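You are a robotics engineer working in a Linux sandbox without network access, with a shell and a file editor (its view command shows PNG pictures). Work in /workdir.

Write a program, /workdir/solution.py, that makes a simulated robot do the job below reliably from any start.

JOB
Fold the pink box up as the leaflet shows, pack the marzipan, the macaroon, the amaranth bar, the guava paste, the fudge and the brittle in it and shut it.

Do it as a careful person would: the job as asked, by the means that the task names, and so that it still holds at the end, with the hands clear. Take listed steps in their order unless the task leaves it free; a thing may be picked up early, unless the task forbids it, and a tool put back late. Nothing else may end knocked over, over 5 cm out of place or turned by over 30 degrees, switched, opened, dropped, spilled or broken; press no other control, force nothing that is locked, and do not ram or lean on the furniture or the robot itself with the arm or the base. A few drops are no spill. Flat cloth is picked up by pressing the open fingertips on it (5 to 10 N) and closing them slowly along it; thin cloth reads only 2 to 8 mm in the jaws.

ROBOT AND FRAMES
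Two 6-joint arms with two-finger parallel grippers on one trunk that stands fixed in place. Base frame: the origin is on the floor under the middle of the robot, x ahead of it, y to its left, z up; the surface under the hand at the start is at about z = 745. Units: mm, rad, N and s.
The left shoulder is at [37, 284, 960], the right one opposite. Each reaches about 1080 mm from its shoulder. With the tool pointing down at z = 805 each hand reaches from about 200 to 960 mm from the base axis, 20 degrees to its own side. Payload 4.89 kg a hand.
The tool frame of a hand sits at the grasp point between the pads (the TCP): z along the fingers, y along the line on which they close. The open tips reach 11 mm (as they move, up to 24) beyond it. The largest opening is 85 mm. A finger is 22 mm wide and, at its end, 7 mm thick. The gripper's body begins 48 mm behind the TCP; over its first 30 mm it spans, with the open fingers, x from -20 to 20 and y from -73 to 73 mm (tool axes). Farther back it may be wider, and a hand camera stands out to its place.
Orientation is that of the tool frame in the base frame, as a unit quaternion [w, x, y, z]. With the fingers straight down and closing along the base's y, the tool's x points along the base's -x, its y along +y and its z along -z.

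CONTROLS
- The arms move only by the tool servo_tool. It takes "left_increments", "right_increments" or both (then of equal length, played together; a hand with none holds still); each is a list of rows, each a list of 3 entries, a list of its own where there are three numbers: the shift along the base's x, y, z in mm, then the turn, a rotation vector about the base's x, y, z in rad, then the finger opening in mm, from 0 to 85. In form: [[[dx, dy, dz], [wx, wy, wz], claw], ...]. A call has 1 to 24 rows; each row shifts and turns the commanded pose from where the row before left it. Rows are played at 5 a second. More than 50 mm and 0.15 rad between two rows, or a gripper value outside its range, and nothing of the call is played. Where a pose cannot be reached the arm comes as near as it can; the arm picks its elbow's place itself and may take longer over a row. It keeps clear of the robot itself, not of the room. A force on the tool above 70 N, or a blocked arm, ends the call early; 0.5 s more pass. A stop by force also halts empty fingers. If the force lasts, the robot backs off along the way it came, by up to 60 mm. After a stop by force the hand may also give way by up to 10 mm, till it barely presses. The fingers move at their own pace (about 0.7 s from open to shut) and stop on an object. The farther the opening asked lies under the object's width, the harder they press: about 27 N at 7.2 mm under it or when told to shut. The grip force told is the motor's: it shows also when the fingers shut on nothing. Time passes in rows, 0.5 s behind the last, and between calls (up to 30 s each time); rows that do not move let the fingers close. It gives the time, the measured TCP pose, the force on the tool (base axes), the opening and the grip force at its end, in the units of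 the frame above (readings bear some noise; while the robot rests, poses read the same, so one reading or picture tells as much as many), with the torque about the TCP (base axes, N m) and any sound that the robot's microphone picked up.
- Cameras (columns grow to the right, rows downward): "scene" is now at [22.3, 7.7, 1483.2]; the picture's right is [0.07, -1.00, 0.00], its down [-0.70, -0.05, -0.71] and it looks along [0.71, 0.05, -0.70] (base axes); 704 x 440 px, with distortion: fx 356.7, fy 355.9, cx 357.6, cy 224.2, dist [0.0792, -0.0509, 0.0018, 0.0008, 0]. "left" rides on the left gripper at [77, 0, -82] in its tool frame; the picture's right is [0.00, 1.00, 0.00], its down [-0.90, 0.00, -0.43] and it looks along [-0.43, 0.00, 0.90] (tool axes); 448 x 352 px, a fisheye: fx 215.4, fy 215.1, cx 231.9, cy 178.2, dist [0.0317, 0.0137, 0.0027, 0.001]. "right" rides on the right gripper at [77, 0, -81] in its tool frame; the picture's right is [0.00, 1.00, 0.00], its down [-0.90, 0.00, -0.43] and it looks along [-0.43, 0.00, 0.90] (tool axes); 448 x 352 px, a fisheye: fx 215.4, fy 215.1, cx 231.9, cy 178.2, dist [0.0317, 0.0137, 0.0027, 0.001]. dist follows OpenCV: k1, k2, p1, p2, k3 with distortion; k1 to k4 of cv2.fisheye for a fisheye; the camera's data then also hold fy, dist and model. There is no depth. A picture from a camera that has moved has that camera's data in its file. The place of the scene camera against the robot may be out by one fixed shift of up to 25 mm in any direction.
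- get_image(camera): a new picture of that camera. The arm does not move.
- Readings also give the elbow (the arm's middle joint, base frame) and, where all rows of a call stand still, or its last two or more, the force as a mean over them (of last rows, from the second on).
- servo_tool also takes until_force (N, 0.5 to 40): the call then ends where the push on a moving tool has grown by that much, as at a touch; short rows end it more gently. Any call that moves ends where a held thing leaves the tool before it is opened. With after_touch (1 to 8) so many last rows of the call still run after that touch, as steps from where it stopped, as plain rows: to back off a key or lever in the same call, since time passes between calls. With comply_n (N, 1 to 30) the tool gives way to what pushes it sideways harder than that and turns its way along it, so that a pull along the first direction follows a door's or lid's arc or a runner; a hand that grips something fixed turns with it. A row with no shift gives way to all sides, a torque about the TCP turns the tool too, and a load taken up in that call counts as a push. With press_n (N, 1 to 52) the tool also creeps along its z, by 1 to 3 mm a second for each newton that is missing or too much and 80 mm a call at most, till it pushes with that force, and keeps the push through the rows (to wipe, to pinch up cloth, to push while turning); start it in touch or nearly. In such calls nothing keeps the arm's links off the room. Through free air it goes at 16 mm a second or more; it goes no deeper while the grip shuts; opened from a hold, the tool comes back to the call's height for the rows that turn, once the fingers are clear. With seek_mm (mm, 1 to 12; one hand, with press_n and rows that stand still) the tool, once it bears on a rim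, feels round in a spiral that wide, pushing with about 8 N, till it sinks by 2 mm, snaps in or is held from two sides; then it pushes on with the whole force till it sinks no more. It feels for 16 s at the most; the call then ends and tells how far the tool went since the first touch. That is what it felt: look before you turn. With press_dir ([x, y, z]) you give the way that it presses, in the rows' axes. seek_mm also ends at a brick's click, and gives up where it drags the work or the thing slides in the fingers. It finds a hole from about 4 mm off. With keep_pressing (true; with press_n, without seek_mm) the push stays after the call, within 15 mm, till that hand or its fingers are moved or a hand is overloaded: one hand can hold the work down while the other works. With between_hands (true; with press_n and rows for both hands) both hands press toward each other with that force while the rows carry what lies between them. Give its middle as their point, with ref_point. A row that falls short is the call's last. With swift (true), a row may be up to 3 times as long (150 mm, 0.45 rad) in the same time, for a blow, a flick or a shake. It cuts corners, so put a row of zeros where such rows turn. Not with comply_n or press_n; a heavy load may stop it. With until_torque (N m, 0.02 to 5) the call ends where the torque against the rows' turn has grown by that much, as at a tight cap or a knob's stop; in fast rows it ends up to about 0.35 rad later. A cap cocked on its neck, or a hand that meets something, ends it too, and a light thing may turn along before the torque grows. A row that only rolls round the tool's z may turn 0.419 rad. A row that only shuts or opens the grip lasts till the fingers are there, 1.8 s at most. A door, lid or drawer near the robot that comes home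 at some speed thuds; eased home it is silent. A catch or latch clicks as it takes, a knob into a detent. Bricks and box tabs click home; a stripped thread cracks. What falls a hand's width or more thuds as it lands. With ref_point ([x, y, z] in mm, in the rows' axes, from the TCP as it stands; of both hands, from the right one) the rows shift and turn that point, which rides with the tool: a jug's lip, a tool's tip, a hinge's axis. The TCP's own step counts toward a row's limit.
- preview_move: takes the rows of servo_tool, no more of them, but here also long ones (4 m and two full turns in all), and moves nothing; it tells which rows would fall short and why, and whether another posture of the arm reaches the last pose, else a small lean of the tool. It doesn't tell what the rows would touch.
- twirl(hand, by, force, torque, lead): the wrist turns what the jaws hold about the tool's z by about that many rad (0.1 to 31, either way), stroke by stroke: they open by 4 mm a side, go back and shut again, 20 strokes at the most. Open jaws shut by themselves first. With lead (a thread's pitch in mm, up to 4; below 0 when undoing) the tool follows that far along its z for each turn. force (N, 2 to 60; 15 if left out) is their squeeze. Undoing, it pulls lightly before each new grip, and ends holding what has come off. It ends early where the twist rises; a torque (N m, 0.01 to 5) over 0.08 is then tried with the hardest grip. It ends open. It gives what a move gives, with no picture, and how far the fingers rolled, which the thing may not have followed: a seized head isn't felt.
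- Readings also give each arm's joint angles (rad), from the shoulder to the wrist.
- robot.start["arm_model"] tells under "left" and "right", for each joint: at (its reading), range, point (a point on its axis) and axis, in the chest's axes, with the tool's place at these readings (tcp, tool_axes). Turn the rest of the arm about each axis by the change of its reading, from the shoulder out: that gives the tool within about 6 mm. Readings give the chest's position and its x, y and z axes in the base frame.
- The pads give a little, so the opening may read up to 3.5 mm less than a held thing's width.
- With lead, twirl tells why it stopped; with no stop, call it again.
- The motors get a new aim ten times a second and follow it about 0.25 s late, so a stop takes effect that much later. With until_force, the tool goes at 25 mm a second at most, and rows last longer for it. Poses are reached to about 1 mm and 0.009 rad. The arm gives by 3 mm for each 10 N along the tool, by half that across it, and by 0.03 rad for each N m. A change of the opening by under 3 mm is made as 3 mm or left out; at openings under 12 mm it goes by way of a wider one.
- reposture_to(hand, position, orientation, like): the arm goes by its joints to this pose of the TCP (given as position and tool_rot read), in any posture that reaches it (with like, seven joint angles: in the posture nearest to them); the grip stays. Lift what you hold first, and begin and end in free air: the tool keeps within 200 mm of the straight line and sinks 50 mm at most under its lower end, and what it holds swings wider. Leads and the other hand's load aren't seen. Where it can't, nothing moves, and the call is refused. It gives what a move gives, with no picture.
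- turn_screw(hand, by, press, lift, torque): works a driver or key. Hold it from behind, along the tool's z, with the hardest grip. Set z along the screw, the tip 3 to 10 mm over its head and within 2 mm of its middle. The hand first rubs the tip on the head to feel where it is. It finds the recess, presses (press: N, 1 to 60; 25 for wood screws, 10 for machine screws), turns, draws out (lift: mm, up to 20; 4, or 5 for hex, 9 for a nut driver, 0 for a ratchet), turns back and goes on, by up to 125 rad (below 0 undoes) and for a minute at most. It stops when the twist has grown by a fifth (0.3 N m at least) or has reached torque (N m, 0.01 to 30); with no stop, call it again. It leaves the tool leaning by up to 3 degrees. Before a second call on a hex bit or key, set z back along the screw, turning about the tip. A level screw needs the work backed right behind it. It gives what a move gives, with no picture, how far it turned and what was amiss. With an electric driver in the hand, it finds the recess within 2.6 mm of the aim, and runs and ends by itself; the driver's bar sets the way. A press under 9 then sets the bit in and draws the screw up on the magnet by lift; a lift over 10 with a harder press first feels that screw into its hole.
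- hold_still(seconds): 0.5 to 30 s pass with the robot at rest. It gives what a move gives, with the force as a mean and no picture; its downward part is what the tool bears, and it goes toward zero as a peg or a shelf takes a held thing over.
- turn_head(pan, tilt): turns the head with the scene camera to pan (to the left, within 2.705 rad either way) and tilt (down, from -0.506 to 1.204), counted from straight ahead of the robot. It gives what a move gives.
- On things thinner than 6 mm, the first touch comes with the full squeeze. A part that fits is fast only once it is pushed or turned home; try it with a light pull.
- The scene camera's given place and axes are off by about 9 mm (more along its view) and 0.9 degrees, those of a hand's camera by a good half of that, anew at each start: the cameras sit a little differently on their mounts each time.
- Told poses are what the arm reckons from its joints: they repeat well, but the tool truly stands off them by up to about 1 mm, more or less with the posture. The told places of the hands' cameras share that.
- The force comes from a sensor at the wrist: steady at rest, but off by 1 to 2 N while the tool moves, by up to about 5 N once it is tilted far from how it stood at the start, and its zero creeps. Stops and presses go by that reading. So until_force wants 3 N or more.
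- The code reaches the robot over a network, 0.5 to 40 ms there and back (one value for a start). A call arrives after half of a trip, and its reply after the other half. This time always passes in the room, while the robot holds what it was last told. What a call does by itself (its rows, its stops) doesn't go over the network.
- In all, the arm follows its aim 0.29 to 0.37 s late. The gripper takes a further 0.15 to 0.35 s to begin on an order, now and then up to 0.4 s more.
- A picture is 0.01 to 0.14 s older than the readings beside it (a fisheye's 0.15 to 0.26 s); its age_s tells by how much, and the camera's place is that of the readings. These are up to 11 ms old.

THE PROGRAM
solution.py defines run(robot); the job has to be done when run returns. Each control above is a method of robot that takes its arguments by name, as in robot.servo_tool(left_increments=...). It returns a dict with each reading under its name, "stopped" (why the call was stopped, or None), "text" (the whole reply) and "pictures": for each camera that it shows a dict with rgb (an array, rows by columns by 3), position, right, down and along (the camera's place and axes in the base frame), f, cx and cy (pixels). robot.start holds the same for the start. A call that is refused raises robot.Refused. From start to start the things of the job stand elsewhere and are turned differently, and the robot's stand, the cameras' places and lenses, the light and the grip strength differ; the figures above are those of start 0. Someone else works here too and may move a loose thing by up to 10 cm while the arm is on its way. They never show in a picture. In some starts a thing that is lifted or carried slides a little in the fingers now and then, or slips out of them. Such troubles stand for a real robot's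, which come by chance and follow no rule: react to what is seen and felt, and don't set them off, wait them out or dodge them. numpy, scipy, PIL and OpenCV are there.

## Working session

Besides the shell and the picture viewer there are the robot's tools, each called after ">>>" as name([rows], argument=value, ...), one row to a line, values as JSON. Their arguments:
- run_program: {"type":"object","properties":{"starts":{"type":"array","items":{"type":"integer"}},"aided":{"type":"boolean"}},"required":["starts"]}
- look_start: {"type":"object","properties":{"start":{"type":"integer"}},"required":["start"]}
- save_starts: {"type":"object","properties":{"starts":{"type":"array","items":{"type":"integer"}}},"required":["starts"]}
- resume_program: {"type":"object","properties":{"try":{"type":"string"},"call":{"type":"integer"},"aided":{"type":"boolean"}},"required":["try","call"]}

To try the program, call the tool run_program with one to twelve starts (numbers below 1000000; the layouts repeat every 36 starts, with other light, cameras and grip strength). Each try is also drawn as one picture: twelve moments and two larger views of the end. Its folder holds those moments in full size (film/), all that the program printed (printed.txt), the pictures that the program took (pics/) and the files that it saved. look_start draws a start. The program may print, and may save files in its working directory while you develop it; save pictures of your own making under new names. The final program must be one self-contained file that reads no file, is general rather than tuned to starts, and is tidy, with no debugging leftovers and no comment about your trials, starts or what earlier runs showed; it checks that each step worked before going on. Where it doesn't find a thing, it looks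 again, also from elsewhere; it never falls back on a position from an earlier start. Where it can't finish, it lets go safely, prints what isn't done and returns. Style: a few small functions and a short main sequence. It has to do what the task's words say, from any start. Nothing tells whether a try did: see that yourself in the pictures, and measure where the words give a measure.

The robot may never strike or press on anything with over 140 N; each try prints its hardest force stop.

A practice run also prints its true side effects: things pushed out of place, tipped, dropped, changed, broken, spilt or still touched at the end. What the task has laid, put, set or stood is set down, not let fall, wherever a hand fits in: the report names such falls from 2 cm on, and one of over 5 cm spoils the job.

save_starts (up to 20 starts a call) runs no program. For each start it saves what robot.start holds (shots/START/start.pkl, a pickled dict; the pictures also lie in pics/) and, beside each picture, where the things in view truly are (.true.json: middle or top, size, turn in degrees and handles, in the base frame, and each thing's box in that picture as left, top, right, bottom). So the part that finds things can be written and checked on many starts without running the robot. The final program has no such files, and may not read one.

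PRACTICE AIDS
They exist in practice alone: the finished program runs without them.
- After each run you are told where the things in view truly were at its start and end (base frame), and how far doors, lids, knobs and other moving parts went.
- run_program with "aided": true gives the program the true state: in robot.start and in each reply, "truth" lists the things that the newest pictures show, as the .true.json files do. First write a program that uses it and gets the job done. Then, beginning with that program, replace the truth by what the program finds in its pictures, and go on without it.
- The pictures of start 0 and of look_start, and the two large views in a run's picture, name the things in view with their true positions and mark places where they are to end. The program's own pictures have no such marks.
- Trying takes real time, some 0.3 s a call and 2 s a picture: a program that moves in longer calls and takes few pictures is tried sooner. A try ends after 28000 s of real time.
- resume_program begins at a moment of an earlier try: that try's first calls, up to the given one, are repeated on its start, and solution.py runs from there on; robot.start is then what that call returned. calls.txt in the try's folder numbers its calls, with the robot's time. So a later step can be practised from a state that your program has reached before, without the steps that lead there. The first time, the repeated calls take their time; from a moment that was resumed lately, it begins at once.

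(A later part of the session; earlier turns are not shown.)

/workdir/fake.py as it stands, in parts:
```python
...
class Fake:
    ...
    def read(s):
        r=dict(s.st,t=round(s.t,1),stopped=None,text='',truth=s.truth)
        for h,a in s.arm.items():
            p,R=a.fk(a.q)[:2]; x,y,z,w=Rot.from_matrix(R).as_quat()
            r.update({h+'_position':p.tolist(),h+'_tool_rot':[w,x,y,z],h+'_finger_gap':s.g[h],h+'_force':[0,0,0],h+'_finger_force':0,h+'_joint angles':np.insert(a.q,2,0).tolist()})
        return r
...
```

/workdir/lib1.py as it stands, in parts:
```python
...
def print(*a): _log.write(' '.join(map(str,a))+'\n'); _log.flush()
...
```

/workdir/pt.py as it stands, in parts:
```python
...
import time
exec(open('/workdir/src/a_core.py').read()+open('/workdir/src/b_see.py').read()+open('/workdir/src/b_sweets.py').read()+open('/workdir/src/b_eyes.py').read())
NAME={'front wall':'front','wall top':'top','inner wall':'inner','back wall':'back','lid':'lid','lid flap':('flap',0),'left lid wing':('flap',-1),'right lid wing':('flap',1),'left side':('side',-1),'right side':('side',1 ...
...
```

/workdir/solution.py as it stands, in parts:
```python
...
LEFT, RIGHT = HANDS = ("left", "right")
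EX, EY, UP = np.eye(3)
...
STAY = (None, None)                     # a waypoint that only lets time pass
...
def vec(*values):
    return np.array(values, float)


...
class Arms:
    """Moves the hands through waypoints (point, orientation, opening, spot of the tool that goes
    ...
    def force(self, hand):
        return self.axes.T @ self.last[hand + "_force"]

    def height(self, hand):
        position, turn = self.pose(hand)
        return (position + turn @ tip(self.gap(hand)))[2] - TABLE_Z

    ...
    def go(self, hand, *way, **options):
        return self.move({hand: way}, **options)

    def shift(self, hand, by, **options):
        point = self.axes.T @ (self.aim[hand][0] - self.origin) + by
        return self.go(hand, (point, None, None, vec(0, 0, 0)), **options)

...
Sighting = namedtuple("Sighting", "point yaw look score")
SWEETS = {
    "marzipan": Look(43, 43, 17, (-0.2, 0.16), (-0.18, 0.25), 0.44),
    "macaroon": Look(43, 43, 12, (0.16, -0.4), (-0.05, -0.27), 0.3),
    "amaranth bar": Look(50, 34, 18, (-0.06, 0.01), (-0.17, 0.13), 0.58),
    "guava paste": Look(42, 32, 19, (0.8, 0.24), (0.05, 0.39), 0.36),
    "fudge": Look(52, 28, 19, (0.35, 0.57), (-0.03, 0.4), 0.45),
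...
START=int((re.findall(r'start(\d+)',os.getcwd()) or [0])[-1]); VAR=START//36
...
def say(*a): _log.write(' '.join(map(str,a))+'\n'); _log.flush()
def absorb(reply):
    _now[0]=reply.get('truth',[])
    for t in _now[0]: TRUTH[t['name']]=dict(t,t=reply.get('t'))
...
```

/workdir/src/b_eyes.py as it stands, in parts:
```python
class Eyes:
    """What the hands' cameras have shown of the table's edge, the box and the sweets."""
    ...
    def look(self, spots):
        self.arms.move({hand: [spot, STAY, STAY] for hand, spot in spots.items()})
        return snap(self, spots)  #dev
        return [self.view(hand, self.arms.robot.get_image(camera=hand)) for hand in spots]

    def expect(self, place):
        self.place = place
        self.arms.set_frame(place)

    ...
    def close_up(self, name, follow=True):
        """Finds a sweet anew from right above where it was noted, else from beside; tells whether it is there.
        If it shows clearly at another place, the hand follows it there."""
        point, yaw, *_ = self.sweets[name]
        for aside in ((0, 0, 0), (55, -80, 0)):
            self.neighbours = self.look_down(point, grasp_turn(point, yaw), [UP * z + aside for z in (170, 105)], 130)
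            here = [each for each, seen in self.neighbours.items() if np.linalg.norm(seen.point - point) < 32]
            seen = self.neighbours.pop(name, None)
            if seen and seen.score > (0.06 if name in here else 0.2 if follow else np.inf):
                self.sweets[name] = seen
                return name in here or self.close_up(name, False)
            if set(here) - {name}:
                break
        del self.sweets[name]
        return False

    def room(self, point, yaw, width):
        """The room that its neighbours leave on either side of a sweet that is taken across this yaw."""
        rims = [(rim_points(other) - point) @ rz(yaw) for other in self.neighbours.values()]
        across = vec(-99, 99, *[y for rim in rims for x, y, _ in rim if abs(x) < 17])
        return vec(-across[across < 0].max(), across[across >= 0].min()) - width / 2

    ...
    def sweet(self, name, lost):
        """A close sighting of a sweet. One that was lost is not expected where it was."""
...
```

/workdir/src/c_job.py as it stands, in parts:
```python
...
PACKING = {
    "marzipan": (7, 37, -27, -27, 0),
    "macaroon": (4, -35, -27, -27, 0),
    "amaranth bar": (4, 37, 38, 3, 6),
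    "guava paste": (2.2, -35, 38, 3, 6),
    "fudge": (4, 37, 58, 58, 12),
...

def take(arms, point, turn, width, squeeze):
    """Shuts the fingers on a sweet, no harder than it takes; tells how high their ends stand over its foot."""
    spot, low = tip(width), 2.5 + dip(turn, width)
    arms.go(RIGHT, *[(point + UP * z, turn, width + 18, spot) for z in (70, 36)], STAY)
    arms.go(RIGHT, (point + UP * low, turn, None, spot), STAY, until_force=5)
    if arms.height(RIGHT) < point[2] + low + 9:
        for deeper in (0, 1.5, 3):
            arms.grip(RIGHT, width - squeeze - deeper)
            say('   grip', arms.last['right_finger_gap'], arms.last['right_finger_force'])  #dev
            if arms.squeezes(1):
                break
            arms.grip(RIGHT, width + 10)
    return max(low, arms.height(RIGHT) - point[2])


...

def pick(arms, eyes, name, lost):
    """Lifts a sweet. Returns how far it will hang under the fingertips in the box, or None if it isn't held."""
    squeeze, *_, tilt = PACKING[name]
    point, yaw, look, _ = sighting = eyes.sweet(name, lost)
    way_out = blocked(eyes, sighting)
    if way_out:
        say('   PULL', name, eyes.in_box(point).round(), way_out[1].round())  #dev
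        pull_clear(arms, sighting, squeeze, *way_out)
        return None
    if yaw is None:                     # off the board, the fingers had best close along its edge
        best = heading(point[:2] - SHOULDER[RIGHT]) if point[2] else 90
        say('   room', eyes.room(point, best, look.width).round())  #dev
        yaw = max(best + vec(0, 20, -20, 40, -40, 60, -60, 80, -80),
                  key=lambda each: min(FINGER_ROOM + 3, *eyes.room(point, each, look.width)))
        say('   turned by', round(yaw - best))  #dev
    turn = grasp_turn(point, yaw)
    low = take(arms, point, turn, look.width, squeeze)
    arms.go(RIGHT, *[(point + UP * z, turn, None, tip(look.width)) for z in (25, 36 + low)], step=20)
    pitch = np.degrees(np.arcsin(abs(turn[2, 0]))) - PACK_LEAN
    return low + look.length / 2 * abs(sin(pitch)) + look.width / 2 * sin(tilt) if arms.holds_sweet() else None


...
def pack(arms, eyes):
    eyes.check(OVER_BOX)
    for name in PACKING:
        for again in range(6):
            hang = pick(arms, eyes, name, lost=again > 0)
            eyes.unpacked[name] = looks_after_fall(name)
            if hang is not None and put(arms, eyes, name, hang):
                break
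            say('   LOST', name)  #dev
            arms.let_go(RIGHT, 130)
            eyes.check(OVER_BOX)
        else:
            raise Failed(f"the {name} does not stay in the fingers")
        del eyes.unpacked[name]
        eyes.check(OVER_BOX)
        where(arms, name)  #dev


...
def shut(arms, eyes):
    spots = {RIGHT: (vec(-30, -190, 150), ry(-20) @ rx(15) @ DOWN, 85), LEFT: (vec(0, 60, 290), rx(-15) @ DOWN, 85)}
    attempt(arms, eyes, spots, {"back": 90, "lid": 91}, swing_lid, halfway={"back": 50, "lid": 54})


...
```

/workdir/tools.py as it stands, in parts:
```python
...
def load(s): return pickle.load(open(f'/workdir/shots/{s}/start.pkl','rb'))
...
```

```bash
cd /workdir; python - <<'E'
p='/workdir/src/b_eyes.py'; s=open(p).read()
old="""            seen = self.neighbours.pop(name, None)
            if seen and seen.score > (0.06"""
assert old in s
s=s.replace(old,"""            seen = self.neighbours.pop(name, None)
            self.sweets.update({each: other for each, other in self.neighbours.items()
                                if other.score >= self.sweets.get(each, other).score})
            if seen and seen.score > (0.06""")
open(p,'w').write(s)
p='/workdir/src/c_job.py'; s=open(p).read()
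def rep(a,b):
    global s
    assert s.count(a)==1,a
    s=s.replace(a,b)
rep('''def take(arms, point, turn, width, squeeze):
    """Shuts the fingers on a sweet, no harder than it takes; tells how high their ends stand over its foot."""
''','''def take(arms, point, turn, width, squeeze, sink=0):
    """Shuts the fingers on a sweet, no harder than it takes, and so much lower if there is room.
    Tells how high their ends stand over its foot."""
''')
rep('''    arms.go(RIGHT, (point + UP * low, turn, None, spot), STAY, until_force=5)
    if arms.height(RIGHT) < point[2] + low + 9:
''','''    touched = arms.go(RIGHT, (point + UP * (low - sink), turn, None, spot), STAY, until_force=5)
    say('   down', touched, round(arms.height(RIGHT) - point[2] - low, 1), arms.force(RIGHT).round())  #dev
    if arms.height(RIGHT) < point[2] + low + 9:
        if touched:
            arms.shift(RIGHT, UP * 2)
''')
rep("def pick(arms, eyes, name, lost):","def pick(arms, eyes, name, misses):")
rep("sighting = eyes.sweet(name, lost)","sighting = eyes.sweet(name, lost=misses > 0)")
rep("""    low = take(arms, point, turn, look.width, squeeze)
""","""    sink = point[2] if misses > 1 else 0        # it may hang over the board's edge
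    low = take(arms, point, turn, look.width, squeeze, sink)
""")
rep("""        for again in range(6):
            hang = pick(arms, eyes, name, lost=again > 0)""","""        for misses in range(7):
            hang = pick(arms, eyes, name, misses)""")
open(p,'w').write(s)
E
cat > src/x_resume.py <<'E'


def run(robot):
    """dev: goes on packing from a moment of an earlier try"""
    try:
        absorb(robot.start); arms=Arms(robot); t=robot.start['t']; f=open(f'/workdir/runs/{FROM}_start{START}/data.pkl','rb')
        while True:
            r=pickle.load(f)
            if r['t']>=t-0.2: break
        eyes=Eyes.__new__(Eyes); st=r['state']; eyes.arms=arms; eyes.sweets={}; eyes.neighbours={}; eyes.good_fit=0.45
        for k in ('folds','edge','mounts','woods'): setattr(eyes,k,st[k])
        eyes.expect(st['place']); eyes.unpacked={n:[l] for n,l in SWEETS.items() if n not in st['packed']}
        for n in st['packed']: del PACKING[n]
        for n in KNOWN:
            q=r['truth'][n]; eyes.sweets[n]=Sighting(vec(*q['centre'][:2],9),None if SWEETS[n].length==SWEETS[n].width else q['yaw'],SWEETS[n],0.3)
        pack(arms,eyes); shut(arms,eyes); print('done')
    except Exception as e: say(traceback.format_exc()); print('CRASH',repr(e)[:100])
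FROM='044'; KNOWN=list(SWEETS)[1:]
_pick=pick
def pick(arms,eyes,name,misses): return _pick(arms,eyes,name,misses+2)
E
./mk src/x_resume.py; python -c "import ast;ast.parse(open('solution.py').read())"; ls runs/044_start43
```

```text
calls.txt
data.pkl
film
film.png
log.txt
pics
printed.txt
solution.py
```

>>> resume_program(try="044_start43", call=266, aided=true)

```text
start 43: the program ran to its end; ended at 727 s after 160 calls; force stops 0; side effects: none; picture: runs/045_start43/film.png
truly, at the start (base frame, mm): pink box middle [824.0, 221.0, 746.0], turned -17.0 degrees; marzipan middle [804.0, -101.0, 762.0], turned -1.0 degrees; pink box inside top [824.0, 223.0, 748.0], turned -17.0 degrees; macaroon middle [798.0, -172.0, 764.0], turned -8.0 degrees; amaranth bar middle [882.0, -107.0, 763.0], turned 1.0 degrees; guava paste middle [876.0, -179.0, 763.0], turned -1.0 degrees; fudge middle [960.0, -114.0, 763.0], turned -8.0 degrees; brittle middle [954.0, -185.0, 762.0], turned 1.0 degrees; pink box left front ear middle [677.0, 137.0, 746.0], turned to -0.0 degrees (shut 90.0, open 0.0); pink box left side middle [712.0, 254.0, 746.0], turned to 0.0 degrees (shut 90.0, open 0.0); pink box wall top middle [781.0, 77.0, 746.0], turned to -0.0 degrees (shut 90.0, open 0.0); pink box front wall middle [789.0, 104.0, 746.0], turned to -0.0 degrees (shut 90.0, open 0.0); pink box inner wall middle [773.0, 50.0, 746.0], turned to 0.0 degrees (shut 90.0, open 0.0); pink box left back ear middle [747.0, 370.0, 746.0], turned to 0.0 degrees (shut 90.0, open 0.0); sweets board middle [879.0, -143.0, 749.0], turned -95.0 degrees
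truly, at the end (base frame, mm): pink box middle [705.0, 173.0, 746.0], turned 17.0 degrees; pink box wall top middle [732.0, 84.0, 796.0], turned to 93.5 degrees (shut 90.0, open 0.0); pink box front wall middle [733.0, 80.0, 772.0], turned to 89.4 degrees (shut 90.0, open 0.0); pink box lid flap middle [730.0, 91.0, 779.0], turned to 87.9 degrees (shut 90.0, open 0.0); pink box inner wall middle [731.0, 87.0, 771.0], turned to 85.6 degrees (shut 90.0, open 0.0); pink box lid middle [703.0, 180.0, 798.0], turned to 91.6 degrees (shut 90.0, open 0.0); pink box left lid wing middle [622.0, 151.0, 778.0], turned to 93.1 degrees (shut 90.0, open 0.0); sweets board middle [880.0, -142.0, 749.0], turned -95.0 degrees; pink box left side middle [618.0, 146.0, 772.0], turned to 89.6 degrees (shut 90.0, open 0.0); pink box right side middle [793.0, 200.0, 772.0], turned to 89.6 degrees (shut 90.0, open 0.0); pink box back wall middle [677.0, 267.0, 772.0], turned to 87.4 degrees (shut 90.0, open 0.0); teal t-shirt middle [976.0, -362.0, 781.0], its own corners (two of the hem, then the upper outer ends) [[981.0, -441.0, 750.0], [972.0, -369.0, 750.0], [1074.0, -313.0, 750.0], [899.0, -417.0, 750.0]], the middle of its top edge [999.0, -278.0, 754.0], 21% lying open; washing tray middle [985.0, -365.0, 775.0], turned 0.0 degrees
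truly, parts that move: pink box left front ear turns from 90 (shut) to 0 (open) degrees: -0 at the start, -6.2 to 158.7 on the way, 89.6 at the end; pink box left side turns from 90 (shut) to 0 (open) degrees: 0 at the start, 0 to 137.6 on the way, 89.6 at the end; pink box wall top turns from 90 (shut) to 0 (open) degrees: -0 at the start, -0.2 to 97.2 on the way, 93.5 at the end; pink box front wall turns from 90 (shut) to 0 (open) degrees: -0 at the start, -0 to 91.4 on the way, 89.4 at the end; pink box inner wall turns from 90 (shut) to 0 (open) degrees: 0 at the start, 0 to 109.2 on the way, 85.6 at the end; pink box left back ear turns from 90 (shut) to 0 (open) degrees: 0 at the start, -6.2 to 163 on the way, 87.4 at the end; pink box back wall turns from 90 (shut) to 0 (open) degrees: -0 at the start, -0.2 to 87.4 on the way, 87.4 at the end; pink box lid turns from 90 (shut) to 0 (open) degrees: 0 at the start, -0.7 to 91.6 on the way, 91.6 at the end
done
```

```bash
cd /workdir; grep -v "sweets\|room\|turned" runs/045_start43/log.txt | cut -c1-150 | head -60
```

```text
[500.8] LOOK [708.7 172.   17.4] q0.71 err [ 1.7  4.  -0.6] box 707 168 y18 fw=89 iw=86 lfe=90 ls=90 lf=84 rfe=90 rs=90 wt=94 
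   down False -6.6 [-2. -0.  1.]
   grip 43.2 18.3
[528.4] down macaroon |r [-34 -27 10] F[0 1 2] g43 box 707 168 y18 fw=89 iw=86 lbe=87 lfe=90 ls=90 rfe=90 rs=90 wt=94 
[532.9] LOOK [708.3 171.9  17.4] q0.72 err [ 1.3  3.9 -0.6] box 707 168 y18 fw=89 iw=86 lfe=90 ls=90 lf=84 rfe=90 rs=90 wt=94 
   at  marz [38 -28 11] maca [-30 -26 13]
   STOPPED stopped in row 2 (right hand): the force on the tool changed by as much as was asked; the 
   down True -2.4 [-1.  1.  2.]
   grip 34.0 17.9
[565.4] down amaranth bar |r [37 3 12] F[-1 1 1] g34 box 707 168 y18 bw=30 fw=89 iw=86 ls=90 rbe=85 rfe=90 rs=90 wt=94 
[569.8] LOOK [708.2 171.7  17.4] q0.72 err [ 1.2  3.7 -0.6] box 707 168 y18 fw=89 iw=86 lfe=90 ls=90 lf=84 rfe=90 rs=90 wt=94 
   at  marz [40 -52 11] maca [-30 -26 13] amar [40 4 12]
   STOPPED stopped in row 2 (right hand): the force on the tool changed by as much as was asked; the 
   down True -2.7 [-1.  1.  2.]
   STOPPED stopped in row 1 (right hand): the held thing left the tool; the commanded pose is now the
   grip 30.8 0.7
   STOPPED stopped in row 1 (right hand): the held thing left the tool; the commanded pose is now the
   grip 29.2 0.7
   grip 28.3 14.7
[617.1] down guava paste |r [-34 3 12] F[-1 2 2] g28 box 707 168 y18 bw=30 fw=89 iw=86 lbe=87 lfe=90 ls=90 rs=90 wt=94 
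[622.2] LOOK [708.2 171.8  17.3] q0.74 err [ 1.2  3.8 -0.7] box 707 168 y18 fw=89 iw=86 lfe=90 ls=90 lf=84 rfe=90 rs=90 wt=94 
   at  marz [40 -52 11] maca [-28 -49 13] amar [40 4 12] guav [-33 3 12]
   STOPPED stopped in row 2 (right hand): the force on the tool changed by as much as was asked; the 
   down True -2.5 [-1.  0.  2.]
   grip 28.1 18.4
[654.4] down fudge |r [37 58 12] F[0 1 1] g28 box 707 168 y18 bw=30 iw=86 lbe=87 ls=90 lf=84 rbe=85 rfe=90 rs=90 
[659.6] LOOK [708.2 172.   17.4] q0.74 err [ 1.2  4.  -0.6] box 707 168 y18 fw=89 iw=86 lfe=90 ls=90 lf=84 rfe=90 rs=90 wt=94 
   at  marz [40 -52 11] maca [-28 -49 13] amar [40 3 12] guav [-33 3 12] fudg [39 58 12]
   STOPPED stopped in row 2 (right hand): the force on the tool changed by as much as was asked; the 
   down True -2.5 [-1.  0.  2.]
   grip 32.0 18.9
[691.7] down brittle |r [-35 58 13] F[0 1 1] g32 box 707 168 y18 bw=30 iw=86 lbe=87 lfe=90 ls=90 lf=84 rbe=85 rs=90 
[696.3] LOOK [708.1 171.7  17.4] q0.78 err [ 1.1  3.7 -0.6] box 707 168 y18 fw=89 iw=86 lfe=90 ls=90 lf=84 rfe=90 rs=90 wt=94 
   at  marz [40 -52 11] maca [-28 -49 13] amar [40 4 12] guav [-33 3 12] fudg [39 58 12] brit [-33 59 11]
[706.1] shut 164 |l [0 -47 98] F[1 1 1] g0 |r [-20 -104 26] F[0 0 1] g0 box 706 173 y17 fw=90 iw=86 lfe=90 lid=72 lf=84 rfe=90 rlw=95 wt=94 
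[709.5] tucked |l [0 -46 99] F[1 1 1] g0 |r [-20 -78 70] F[2 -3 1] g0 box 705 173 y17 fw=90 iw=86 lfe=90 lid=72 lf=114 rfe=90 rlw=95 wt=94 
[712.1] out |l [0 -51 83] F[1 1 0] g0 |r [-20 -125 70] F[1 0 1] g0 box 705 173 y17 fw=89 iw=86 lfe=90 lid=79 lf=96 rfe=90 rlw=95 wt=94 
[714.3] pressed |l [0 -54 49] F[1 0 1] g0 |r [-20 -125 70] F[0 0 0] g0 box 705 173 y17 fw=89 iw=86 lfe=90 lid=92 lf=89 rfe=90 rlw=95 wt=94 
[726.6] LOOK [705.8 174.   16.8] q0.99 err [ 0.8  1.  -0.2] box 705 173 y17 fw=89 iw=86 lfe=90 llw=93 lid=92 lf=88 rfe=90 wt=94 
   evidence 0.90 {'back': 90, 'lid': 91}
```

```bash
cd /workdir; ./mk final; python -c "import solution"; awk 'length>120' solution.py; grep -n "#dev\|say(\|show(\|truth\|open(" solution.py; python -m pyflakes solution.py 2>&1 | head; wc -l solution.py; cp solution.py final_046.py; sed -n '/def close_up/,/def room/p' solution.py
```

```text
python3.13: No module named pyflakes
1268 solution.py
    def close_up(self, name, follow=True):
        """Finds a sweet anew from right above where it was noted, else from beside; tells whether it is there.
        If it shows clearly at another place, the hand follows it there."""
        point, yaw, *_ = self.sweets[name]
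        for aside in ((0, 0, 0), (55, -80, 0)):
            self.neighbours = self.look_down(point, grasp_turn(point, yaw), [UP * z + aside for z in (170, 105)], 130)
            here = [each for each, seen in self.neighbours.items() if np.linalg.norm(seen.point - point) < 32]
            seen = self.neighbours.pop(name, None)
            self.sweets.update({each: other for each, other in self.neighbours.items()
                                if other.score >= self.sweets.get(each, other).score})
            if seen and seen.score > (0.06 if name in here else 0.2 if follow else np.inf):
                self.sweets[name] = seen
                return name in here or self.close_up(name, False)
            if set(here) - {name}:
                break
        del self.sweets[name]
        return False

    def room(self, point, yaw, width):
```

>>> run_program(starts=[500,503,506,509,512,515,518,521,524,527,530,533])

```text
start 500: the program ran to its end; ended at 677 s after 378 calls; force stops 0; side effects: none; picture: runs/046_start500/film.png
truly, at the start (base frame, mm): pink box middle [861.0, 208.0, 746.0], turned 31.0 degrees; marzipan middle [899.0, -149.0, 762.0], turned -162.0 degrees; pink box inside top [860.0, 209.0, 748.0], turned 31.0 degrees; macaroon middle [881.0, -80.0, 764.0], turned -169.0 degrees; amaranth bar middle [823.0, -169.0, 763.0], turned -160.0 degrees; guava paste middle [805.0, -99.0, 763.0], turned -162.0 degrees; fudge middle [747.0, -188.0, 763.0], turned -169.0 degrees; brittle middle [729.0, -119.0, 762.0], turned -160.0 degrees; pink box left back ear middle [698.0, 251.0, 746.0], turned to 0.0 degrees (shut 90.0, open 0.0); pink box left lid wing middle [644.0, 359.0, 746.0], turned to 0.0 degrees (shut 90.0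, open 0.0); pink box left side middle [761.0, 147.0, 746.0], turned to 0.0 degrees (shut 90.0, open 0.0); pink box lid middle [737.0, 412.0, 746.0], turned to -0.0 degrees (shut 90.0, open 0.0); sweets board middle [814.0, -134.0, 749.0], turned 104.0 degrees; pink box back wall middle [798.0, 312.0, 746.0], turned to -0.0 degrees (shut 90.0, open 0.0); pink box lid flap middle [679.0, 507.0, 746.0], turned to 0.0 degrees (shut 90.0, open 0.0)
truly, at the end (base frame, mm): pink box middle [792.0, 174.0, 746.0], turned 27.0 degrees; pink box wall top middle [835.0, 91.0, 796.0], turned to 92.3 degrees (shut 90.0, open 0.0); pink box front wall middle [836.0, 88.0, 772.0], turned to 89.4 degrees (shut 90.0, open 0.0); pink box lid flap middle [831.0, 98.0, 780.0], turned to 88.1 degrees (shut 90.0, open 0.0); pink box inner wall middle [833.0, 94.0, 772.0], turned to 86.8 degrees (shut 90.0, open 0.0); sweets board middle [808.0, -141.0, 749.0], turned 104.0 degrees; pink box lid middle [789.0, 181.0, 798.0], turned to 91.3 degrees (shut 90.0, open 0.0); pink box left lid wing middle [715.0, 138.0, 779.0], turned to 95.6 degrees (shut 90.0, open 0.0); pink box left side middle [710.0, 132.0, 772.0], turned to 89.4 degrees (shut 90.0, open 0.0); pink box right side middle [873.0, 216.0, 772.0], turned to 89.4 degrees (shut 90.0, open 0.0); pink box back wall middle [747.0, 261.0, 772.0], turned to 87.4 degrees (shut 90.0, open 0.0); box leaflet middle [1203.0, 155.0, 878.0], turned -83.0 degrees; red board middle [993.0, -40.0, 550.0], turned -90.0 degrees; teal t-shirt middle [1076.0, -362.0, 781.0], its own corners (two of the hem, then the upper outer ends) [[1081.0, -441.0, 750.0], [1072.0, -369.0, 750.0], [1174.0, -313.0, 750.0], [999.0, -417.0, 750.0]], the middle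 of its top edge [1099.0, -278.0, 754.0], 21% lying open; washing tray middle [1085.0, -365.0, 775.0], turned 0.0 degrees
truly, parts that move: pink box left back ear turns from 90 (shut) to 0 (open) degrees: 0 at the start, -3.6 to 161.5 on the way, 84.6 at the end; pink box left lid wing turns from 90 (shut) to 0 (open) degrees: 0 at the start, 0 to 167.9 on the way, 95.6 at the end; pink box left side turns from 90 (shut) to 0 (open) degrees: 0 at the start, -0.1 to 136.3 on the way, 89.4 at the end; pink box lid turns from 90 (shut) to 0 (open) degrees: -0 at the start, -1.2 to 91.6 on the way, 91.3 at the end; pink box back wall turns from 90 (shut) to 0 (open) degrees: -0 at the start, -0.1 to 87.4 on the way, 87.4 at the end; pink box lid flap turns from 90 (shut) to 0 (open) degrees: 0 at the start, 0 to 145.4 on the way, 88.1 at the end; pink box left front ear turns from 90 (shut) to 0 (open) degrees: -0 at the start, -3.6 to 158.1 on the way, 89.6 at the end; pink box right back ear turns from 90 (shut) to 0 (open) degrees: 0 at the start, -5.9 to 163.7 on the way, 86.3 at the end
The box is folded, packed and shut.

start 503: the program ran to its end; ended at 632 s after 349 calls; force stops 0; side effects: none; picture: runs/046_start503/film.png
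truly, at the start (base frame, mm): pink box middle [799.0, 336.0, 746.0], turned 9.0 degrees; marzipan middle [747.0, 0.0, 762.0], turned 10.0 degrees; pink box inside top [798.0, 338.0, 748.0], turned 9.0 degrees; macaroon middle [755.0, -71.0, 764.0], turned 3.0 degrees; amaranth bar middle [824.0, 9.0, 763.0], turned 12.0 degrees; guava paste middle [832.0, -63.0, 763.0], turned 10.0 degrees; fudge middle [902.0, 17.0, 763.0], turned 3.0 degrees; brittle middle [910.0, -54.0, 762.0], turned 12.0 degrees; pink box left side middle [683.0, 318.0, 746.0], turned to 0.0 degrees (shut 90.0, open 0.0); pink box left front ear middle [702.0, 197.0, 746.0], turned to -0.0 degrees (shut 90.0, open 0.0); pink box left back ear middle [665.0, 438.0, 746.0], turned to 0.0 degrees (shut 90.0, open 0.0); pink box front wall middle [817.0, 216.0, 746.0], turned to -0.0 degrees (shut 90.0, open 0.0); pink box wall top middle [821.0, 188.0, 746.0], turned to -0.0 degrees (shut 90.0, open 0.0); pink box inner wall middle [826.0, 160.0, 746.0], turned to 0.0 degrees (shut 90.0, open 0.0); pink box back wall middle [780.0, 456.0, 746.0], turned to -0.0 degrees (shut 90.0, open 0.0); sweets board middle [828.0, -27.0, 749.0], turned -84.0 degrees
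truly, at the end (base frame, mm): pink box middle [708.0, 202.0, 746.0], turned 17.0 degrees; pink box wall top middle [735.0, 112.0, 796.0], turned to 91.2 degrees (shut 90.0, open 0.0); pink box front wall middle [736.0, 109.0, 772.0], turned to 89.4 degrees (shut 90.0, open 0.0); pink box lid flap middle [733.0, 120.0, 780.0], turned to 88.1 degrees (shut 90.0, open 0.0); pink box inner wall middle [734.0, 116.0, 772.0], turned to 88.0 degrees (shut 90.0, open 0.0); sweets board middle [828.0, -27.0, 749.0], turned -84.0 degrees; pink box lid middle [706.0, 209.0, 798.0], turned to 91.4 degrees (shut 90.0, open 0.0); pink box left lid wing middle [626.0, 180.0, 779.0], turned to 96.3 degrees (shut 90.0, open 0.0); pink box left side middle [620.0, 175.0, 772.0], turned to 89.4 degrees (shut 90.0, open 0.0); pink box right side middle [795.0, 229.0, 772.0], turned to 89.4 degrees (shut 90.0, open 0.0); pink box back wall middle [679.0, 295.0, 772.0], turned to 87.4 degrees (shut 90.0, open 0.0); teal t-shirt middle [976.0, -262.0, 781.0], its own corners (two of the hem, then the upper outer ends) [[981.0, -341.0, 750.0], [972.0, -269.0, 750.0], [1074.0, -213.0, 750.0], [899.0, -317.0, 750.0]], the middle of its top edge [999.0, -178.0, 754.0], 21% lying open; washing tray middle [985.0, -265.0, 775.0], turned 0.0 degrees
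truly, parts that move: pink box left side turns from 90 (shut) to 0 (open) degrees: 0 at the start, 0 to 138.6 on the way, 89.4 at the end; pink box left front ear turns from 90 (shut) to 0 (open) degrees: -0 at the start, -8.3 to 159.9 on the way, 89.6 at the end; pink box left back ear turns from 90 (shut) to 0 (open) degrees: 0 at the start, -8.3 to 161.9 on the way, 83.8 at the end; pink box front wall turns from 90 (shut) to 0 (open) degrees: -0 at the start, -0.1 to 91.4 on the way, 89.4 at the end; pink box wall top turns from 90 (shut) to 0 (open) degrees: -0 at the start, -0.2 to 96.9 on the way, 91.2 at the end; pink box inner wall turns from 90 (shut) to 0 (open) degrees: 0 at the start, 0 to 110 on the way, 88 at the end; pink box back wall turns from 90 (shut) to 0 (open) degrees: -0 at the start, -0.1 to 87.4 on the way, 87.4 at the end; pink box right front ear turns from 90 (shut) to 0 (open) degrees: -0 at the start, -6.7 to 157.1 on the way, 89.6 at the end
The box is folded, packed and shut.

start 506: the program ran to its end; ended at 752 s after 426 calls; force stops 0; side effects: none; picture: runs/046_start506/film.png
truly, at the start (base frame, mm): pink box middle [844.0, 224.0, 746.0], turned 16.0 degrees; marzipan middle [870.0, -107.0, 762.0], turned -111.0 degrees; pink box inside top [844.0, 225.0, 748.0], turned 16.0 degrees; macaroon middle [805.0, -76.0, 764.0], turned -118.0 degrees; amaranth bar middle [837.0, -177.0, 763.0], turned -109.0 degrees; guava paste middle [771.0, -147.0, 763.0], turned -111.0 degrees; fudge middle [803.0, -248.0, 763.0], turned -118.0 degrees; brittle middle [738.0, -217.0, 762.0], turned -109.0 degrees; pink box left back ear middle [699.0, 308.0, 746.0], turned to 0.0 degrees (shut 90.0, open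 0.0); pink box left side middle [732.0, 191.0, 746.0], turned to 0.0 degrees (shut 90.0, open 0.0); pink box left lid wing middle [675.0, 426.0, 746.0], turned to 0.0 degrees (shut 90.0, open 0.0); pink box back wall middle [810.0, 341.0, 746.0], turned to -0.0 degrees (shut 90.0, open 0.0); pink box left front ear middle [766.0, 74.0, 746.0], turned to -0.0 degrees (shut 90.0, open 0.0); sweets board middle [804.0, -162.0, 749.0], turned 155.0 degrees; pink box lid middle [778.0, 452.0, 746.0], turned to -0.0 degrees (shut 90.0, open 0.0); pink box front wall middle [878.0, 107.0, 746.0], turned to -0.0 degrees (shut 90.0, open 0.0)
truly, at the end (base frame, mm): pink box middle [793.0, 173.0, 746.0], turned 27.0 degrees; pink box wall top middle [836.0, 90.0, 796.0], turned to 94.1 degrees (shut 90.0, open 0.0); pink box front wall middle [838.0, 87.0, 772.0], turned to 89.5 degrees (shut 90.0, open 0.0); pink box lid flap middle [832.0, 98.0, 779.0], turned to 87.8 degrees (shut 90.0, open 0.0); pink box inner wall middle [834.0, 94.0, 771.0], turned to 85.1 degrees (shut 90.0, open 0.0); sweets board middle [804.0, -162.0, 749.0], turned 155.0 degrees; pink box lid middle [790.0, 180.0, 798.0], turned to 91.7 degrees (shut 90.0, open 0.0); pink box left lid wing middle [715.0, 137.0, 778.0], turned to 92.6 degrees (shut 90.0, open 0.0); pink box left side middle [712.0, 131.0, 772.0], turned to 89.7 degrees (shut 90.0, open 0.0); pink box right side middle [874.0, 215.0, 772.0], turned to 89.7 degrees (shut 90.0, open 0.0); pink box back wall middle [748.0, 260.0, 772.0], turned to 87.4 degrees (shut 90.0, open 0.0); red board middle [993.0, -40.0, 550.0], turned -90.0 degrees; box leaflet middle [1265.0, 88.0, 878.0], turned -75.0 degrees; teal t-shirt middle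 [1076.0, -362.0, 781.0], its own corners (two of the hem, then the upper outer ends) [[1081.0, -441.0, 750.0], [1072.0, -369.0, 750.0], [1174.0, -313.0, 750.0], [999.0, -417.0, 750.0]], the middle of its top edge [1099.0, -278.0, 754.0], 21% lying open; washing tray middle [1085.0, -365.0, 775.0], turned 0.0 degrees
truly, parts that move: pink box left back ear turns from 90 (shut) to 0 (open) degrees: 0 at the start, -4.5 to 159.7 on the way, 84.7 at the end; pink box left side turns from 90 (shut) to 0 (open) degrees: 0 at the start, 0 to 136.7 on the way, 89.7 at the end; pink box left lid wing turns from 90 (shut) to 0 (open) degrees: 0 at the start, 0 to 165.3 on the way, 92.6 at the end; pink box back wall turns from 90 (shut) to 0 (open) degrees: -0 at the start, -0.1 to 87.4 on the way, 87.4 at the end; pink box left front ear turns from 90 (shut) to 0 (open) degrees: -0 at the start, -4.5 to 158 on the way, 89.6 at the end; pink box lid turns from 90 (shut) to 0 (open) degrees: -0 at the start, -0.7 to 91.7 on the way, 91.7 at the end; pink box front wall turns from 90 (shut) to 0 (open) degrees: -0 at the start, -0 to 91.4 on the way, 89.5 at the end; pink box right back ear turns from 90 (shut) to 0 (open) degrees: 0 at the start, -5.2 to 159.7 on the way, 85.6 at the end
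The box is folded, packed and shut.

start 509: the program ran to its end; ended at 615 s after 338 calls; force stops 0; side effects: none; picture: runs/046_start509/film.png
truly, at the start (base frame, mm): pink box middle [730.0, 310.0, 746.0], turned -28.0 degrees; marzipan middle [840.0, 6.0, 762.0], turned 10.0 degrees; pink box inside top [731.0, 311.0, 748.0], turned -28.0 degrees; macaroon middle [847.0, -65.0, 764.0], turned 3.0 degrees; amaranth bar middle [917.0, 14.0, 763.0], turned 12.0 degrees; guava paste middle [925.0, -57.0, 763.0], turned 10.0 degrees; fudge middle [995.0, 23.0, 763.0], turned 3.0 degrees; brittle middle [1003.0, -49.0, 762.0], turned 12.0 degrees; pink box left side middle [627.0, 365.0, 746.0], turned to -0.0 degrees (shut 90.0, open 0.0); pink box left front ear middle [569.0, 257.0, 746.0], turned to -0.0 degrees (shut 90.0, open 0.0); pink box left back ear middle [685.0, 472.0, 746.0], turned to 0.0 degrees (shut 90.0, open 0.0); pink box front wall middle [672.0, 202.0, 746.0], turned to -0.0 degrees (shut 90.0, open 0.0); pink box back wall middle [788.0, 417.0, 746.0], turned to -0.0 degrees (shut 90.0, open 0.0); pink box wall top middle [658.0, 177.0, 746.0], turned to -0.0 degrees (shut 90.0, open 0.0); pink box inner wall middle [645.0, 153.0, 746.0], turned to 0.0 degrees (shut 90.0, open 0.0); pink box right side middle [832.0, 254.0, 746.0], turned to 0.0 degrees (shut 90.0, open 0.0)
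truly, at the end (base frame, mm): pink box middle [705.0, 175.0, 746.0], turned 18.0 degrees; pink box wall top middle [733.0, 85.0, 796.0], turned to 92.1 degrees (shut 90.0, open 0.0); pink box front wall middle [734.0, 82.0, 772.0], turned to 89.4 degrees (shut 90.0, open 0.0); pink box lid flap middle [731.0, 93.0, 780.0], turned to 88.1 degrees (shut 90.0, open 0.0); pink box inner wall middle [732.0, 89.0, 772.0], turned to 87.1 degrees (shut 90.0, open 0.0); pink box lid middle [703.0, 181.0, 798.0], turned to 91.4 degrees (shut 90.0, open 0.0); pink box left lid wing middle [622.0, 152.0, 779.0], turned to 92.1 degrees (shut 90.0, open 0.0); sweets board middle [921.0, -21.0, 749.0], turned -84.0 degrees; pink box left side middle [617.0, 147.0, 772.0], turned to 89.4 degrees (shut 90.0, open 0.0); pink box right side middle [792.0, 202.0, 772.0], turned to 89.4 degrees (shut 90.0, open 0.0); pink box back wall middle [675.0, 268.0, 772.0], turned to 87.4 degrees (shut 90.0, open 0.0); teal t-shirt middle [976.0, -262.0, 781.0], its own corners (two of the hem, then the upper outer ends) [[981.0, -341.0, 750.0], [972.0, -269.0, 750.0], [1074.0, -213.0, 750.0], [899.0, -317.0, 750.0]], the middle of its top edge [999.0, -178.0, 754.0], 21% lying open; washing tray middle [985.0, -265.0, 775.0], turned 0.0 degrees
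truly, parts that move: pink box left side turns from 90 (shut) to 0 (open) degrees: -0 at the start, -0 to 137.3 on the way, 89.4 at the end; pink box left front ear turns from 90 (shut) to 0 (open) degrees: -0 at the start, -5.7 to 157.8 on the way, 89.6 at the end; pink box left back ear turns from 90 (shut) to 0 (open) degrees: 0 at the start, -5.7 to 161.9 on the way, 88.7 at the end; pink box front wall turns from 90 (shut) to 0 (open) degrees: -0 at the start, -0 to 91.4 on the way, 89.4 at the end; pink box back wall turns from 90 (shut) to 0 (open) degrees: -0 at the start, -0.1 to 87.4 on the way, 87.4 at the end; pink box wall top turns from 90 (shut) to 0 (open) degrees: -0 at the start, -0.2 to 97.3 on the way, 92.1 at the end; pink box inner wall turns from 90 (shut) to 0 (open) degrees: 0 at the start, 0 to 109.6 on the way, 87.1 at the end; pink box right side turns from 90 (shut) to 0 (open) degrees: 0 at the start, 0 to 137.8 on the way, 89.4 at the end
The box is folded, packed and shut.

start 512: the program ran to its end; ended at 621 s after 352 calls; force stops 0; side effects: none; picture: runs/046_start512/film.png
truly, at the start (base frame, mm): pink box middle [821.0, 225.0, 746.0], turned 4.0 degrees; marzipan middle [801.0, -67.0, 762.0], turned 2.0 degrees; pink box inside top [821.0, 226.0, 748.0], turned 4.0 degrees; macaroon middle [799.0, -139.0, 764.0], turned -5.0 degrees; amaranth bar middle [879.0, -70.0, 763.0], turned 4.0 degrees; guava paste middle [877.0, -142.0, 763.0], turned 2.0 degrees; fudge middle [957.0, -73.0, 763.0], turned -5.0 degrees; brittle middle [955.0, -145.0, 762.0], turned 4.0 degrees; pink box left side middle [705.0, 216.0, 746.0], turned to 0.0 degrees (shut 90.0, open 0.0); pink box left front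 ear middle [714.0, 94.0, 746.0], turned to -0.0 degrees (shut 90.0, open 0.0); pink box left back ear middle [696.0, 337.0, 746.0], turned to 0.0 degrees (shut 90.0, open 0.0); pink box front wall middle [830.0, 103.0, 746.0], turned to -0.0 degrees (shut 90.0, open 0.0); pink box wall top middle [832.0, 75.0, 746.0], turned to -0.0 degrees (shut 90.0, open 0.0); pink box left lid wing middle [697.0, 458.0, 746.0], turned to 0.0 degrees (shut 90.0, open 0.0); pink box back wall middle [812.0, 346.0, 746.0], turned to -0.0 degrees (shut 90.0, open 0.0); pink box inner wall middle [834.0, 47.0, 746.0], turned to 0.0 degrees (shut 90.0, open 0.0)
truly, at the end (base frame, mm): pink box middle [747.0, 175.0, 746.0], turned 22.0 degrees; pink box wall top middle [782.0, 88.0, 796.0], turned to 93.0 degrees (shut 90.0, open 0.0); pink box front wall middle [783.0, 85.0, 772.0], turned to 89.4 degrees (shut 90.0, open 0.0); pink box lid flap middle [779.0, 96.0, 780.0], turned to 88.0 degrees (shut 90.0, open 0.0); pink box inner wall middle [781.0, 92.0, 772.0], turned to 86.2 degrees (shut 90.0, open 0.0); sweets board middle [878.0, -106.0, 749.0], turned -92.0 degrees; pink box lid middle [744.0, 181.0, 798.0], turned to 91.4 degrees (shut 90.0, open 0.0); pink box left lid wing middle [668.0, 146.0, 779.0], turned to 97.9 degrees (shut 90.0, open 0.0); pink box left side middle [662.0, 140.0, 772.0], turned to 89.5 degrees (shut 90.0, open 0.0); pink box right side middle [832.0, 209.0, 772.0], turned to 89.5 degrees (shut 90.0, open 0.0); pink box back wall middle [710.0, 265.0, 772.0], turned to 87.4 degrees (shut 90.0, open 0.0); pink box left back ear middle [653.0, 237.0, 772.0], turned to 89.4 degrees (shut 90.0, open 0.0); box leaflet middle [1173.0, 135.0, 878.0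], turned -85.0 degrees; teal t-shirt middle [1026.0, -362.0, 781.0], its own corners (two of the hem, then the upper outer ends) [[1031.0, -441.0, 750.0], [1022.0, -369.0, 750.0], [1124.0, -313.0, 750.0], [949.0, -417.0, 750.0]], the middle of its top edge [1049.0, -278.0, 754.0], 21% lying open; washing tray middle [1035.0, -365.0, 775.0], turned 0.0 degrees
truly, parts that move: pink box left side turns from 90 (shut) to 0 (open) degrees: 0 at the start, 0 to 137.8 on the way, 89.5 at the end; pink box left front ear turns from 90 (shut) to 0 (open) degrees: -0 at the start, -6.7 to 159.6 on the way, 89.6 at the end; pink box left back ear turns from 90 (shut) to 0 (open) degrees: 0 at the start, -6.7 to 162.1 on the way, 89.4 at the end; pink box front wall turns from 90 (shut) to 0 (open) degrees: -0 at the start, -0 to 91.4 on the way, 89.4 at the end; pink box wall top turns from 90 (shut) to 0 (open) degrees: -0 at the start, -0.2 to 96.4 on the way, 93 at the end; pink box left lid wing turns from 90 (shut) to 0 (open) degrees: 0 at the start, 0 to 171.5 on the way, 97.9 at the end; pink box back wall turns from 90 (shut) to 0 (open) degrees: -0 at the start, -0.3 to 87.4 on the way, 87.4 at the end; pink box inner wall turns from 90 (shut) to 0 (open) degrees: 0 at the start, 0 to 109.4 on the way, 86.2 at the end
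The box is folded, packed and shut.

start 515: the program ran to its end; ended at 636 s after 367 calls; force stops 0; side effects: none; picture: runs/046_start515/film.png
truly, at the start (base frame, mm): pink box middle [752.0, 199.0, 746.0], turned -8.0 degrees; marzipan middle [749.0, -82.0, 762.0], turned 1.0 degrees; pink box inside top [752.0, 201.0, 748.0], turned -8.0 degrees; macaroon middle [745.0, -153.0, 764.0], turned -6.0 degrees; amaranth bar middle [827.0, -86.0, 763.0], turned 3.0 degrees; guava paste middle [823.0, -158.0, 763.0], turned 1.0 degrees; fudge middle [904.0, -90.0, 763.0], turned -6.0 degrees; brittle middle [901.0, -162.0, 762.0], turned 3.0 degrees; pink box left side middle [636.0, 216.0, 746.0], turned to 0.0 degrees (shut 90.0, open 0.0); pink box left back ear middle [654.0, 336.0, 746.0], turned to 0.0 degrees (shut 90.0, open 0.0); pink box back wall middle [770.0, 320.0, 746.0], turned to -0.0 degrees (shut 90.0, open 0.0); pink box left front ear middle [619.0, 95.0, 746.0], turned to -0.0 degrees (shut 90.0, open 0.0); pink box front wall middle [734.0, 79.0, 746.0], turned to -0.0 degrees (shut 90.0, open 0.0); pink box wall top middle [730.0, 51.0, 746.0], turned to -0.0 degrees (shut 90.0, open 0.0); sweets board middle [825.0, -122.0, 749.0], turned -93.0 degrees; pink box left lid wing middle [682.0, 454.0, 746.0], turned to 0.0 degrees (shut 90.0, open 0.0)
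truly, at the end (base frame, mm): pink box middle [712.0, 176.0, 746.0], turned 17.0 degrees; pink box wall top middle [739.0, 86.0, 796.0], turned to 92.3 degrees (shut 90.0, open 0.0); pink box front wall middle [740.0, 83.0, 772.0], turned to 89.4 degrees (shut 90.0, open 0.0); pink box lid flap middle [736.0, 94.0, 778.0], turned to 87.7 degrees (shut 90.0, open 0.0); pink box inner wall middle [738.0, 90.0, 772.0], turned to 86.9 degrees (shut 90.0, open 0.0); sweets board middle [825.0, -122.0, 749.0], turned -93.0 degrees; pink box lid middle [709.0, 183.0, 798.0], turned to 91.8 degrees (shut 90.0, open 0.0); pink box left lid wing middle [628.0, 154.0, 778.0], turned to 92.9 degrees (shut 90.0, open 0.0); pink box left side middle [624.0, 149.0, 772.0], turned to 90.8 degrees (shut 90.0, open 0.0); pink box right side middle [799.0, 202.0, 772.0], turned to 89.4 degrees (shut 90.0, open 0.0); pink box back wall middle [683.0, 269.0, 772.0], turned to 87.4 degrees (shut 90.0, open 0.0); box leaflet middle [1132.0, 159.0, 878.0], turned -93.0 degrees; teal t-shirt middle [976.0, -362.0, 781.0], its own corners (two of the hem, then the upper outer ends) [[981.0, -441.0, 750.0], [972.0, -369.0, 750.0], [1074.0, -313.0, 750.0], [899.0, -417.0, 750.0]], the middle of its top edge [999.0, -278.0, 754.0], 21% lying open; washing tray middle [985.0, -365.0, 775.0], turned 0.0 degrees
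truly, parts that move: pink box left side turns from 90 (shut) to 0 (open) degrees: 0 at the start, 0 to 137.5 on the way, 90.8 at the end; pink box left back ear turns from 90 (shut) to 0 (open) degrees: 0 at the start, -6 to 160.7 on the way, 87 at the end; pink box back wall turns from 90 (shut) to 0 (open) degrees: -0 at the start, -0.1 to 87.4 on the way, 87.4 at the end; pink box left front ear turns from 90 (shut) to 0 (open) degrees: -0 at the start, -6 to 160.8 on the way, 89.6 at the end; pink box front wall turns from 90 (shut) to 0 (open) degrees: -0 at the start, -0 to 91.4 on the way, 89.4 at the end; pink box wall top turns from 90 (shut) to 0 (open) degrees: -0 at the start, -0.1 to 96.2 on the way, 92.3 at the end; pink box left lid wing turns from 90 (shut) to 0 (open) degrees: 0 at the start, 0 to 163.9 on the way, 92.9 at the end; pink box inner wall turns from 90 (shut) to 0 (open) degrees: 0 at the start, 0 to 109.4 on the way, 86.9 at the end
The box is folded, packed and shut.

start 518: the program ran to its end; ended at 589 s after 316 calls; force stops 0; side effects: none; picture: runs/046_start518/film.png
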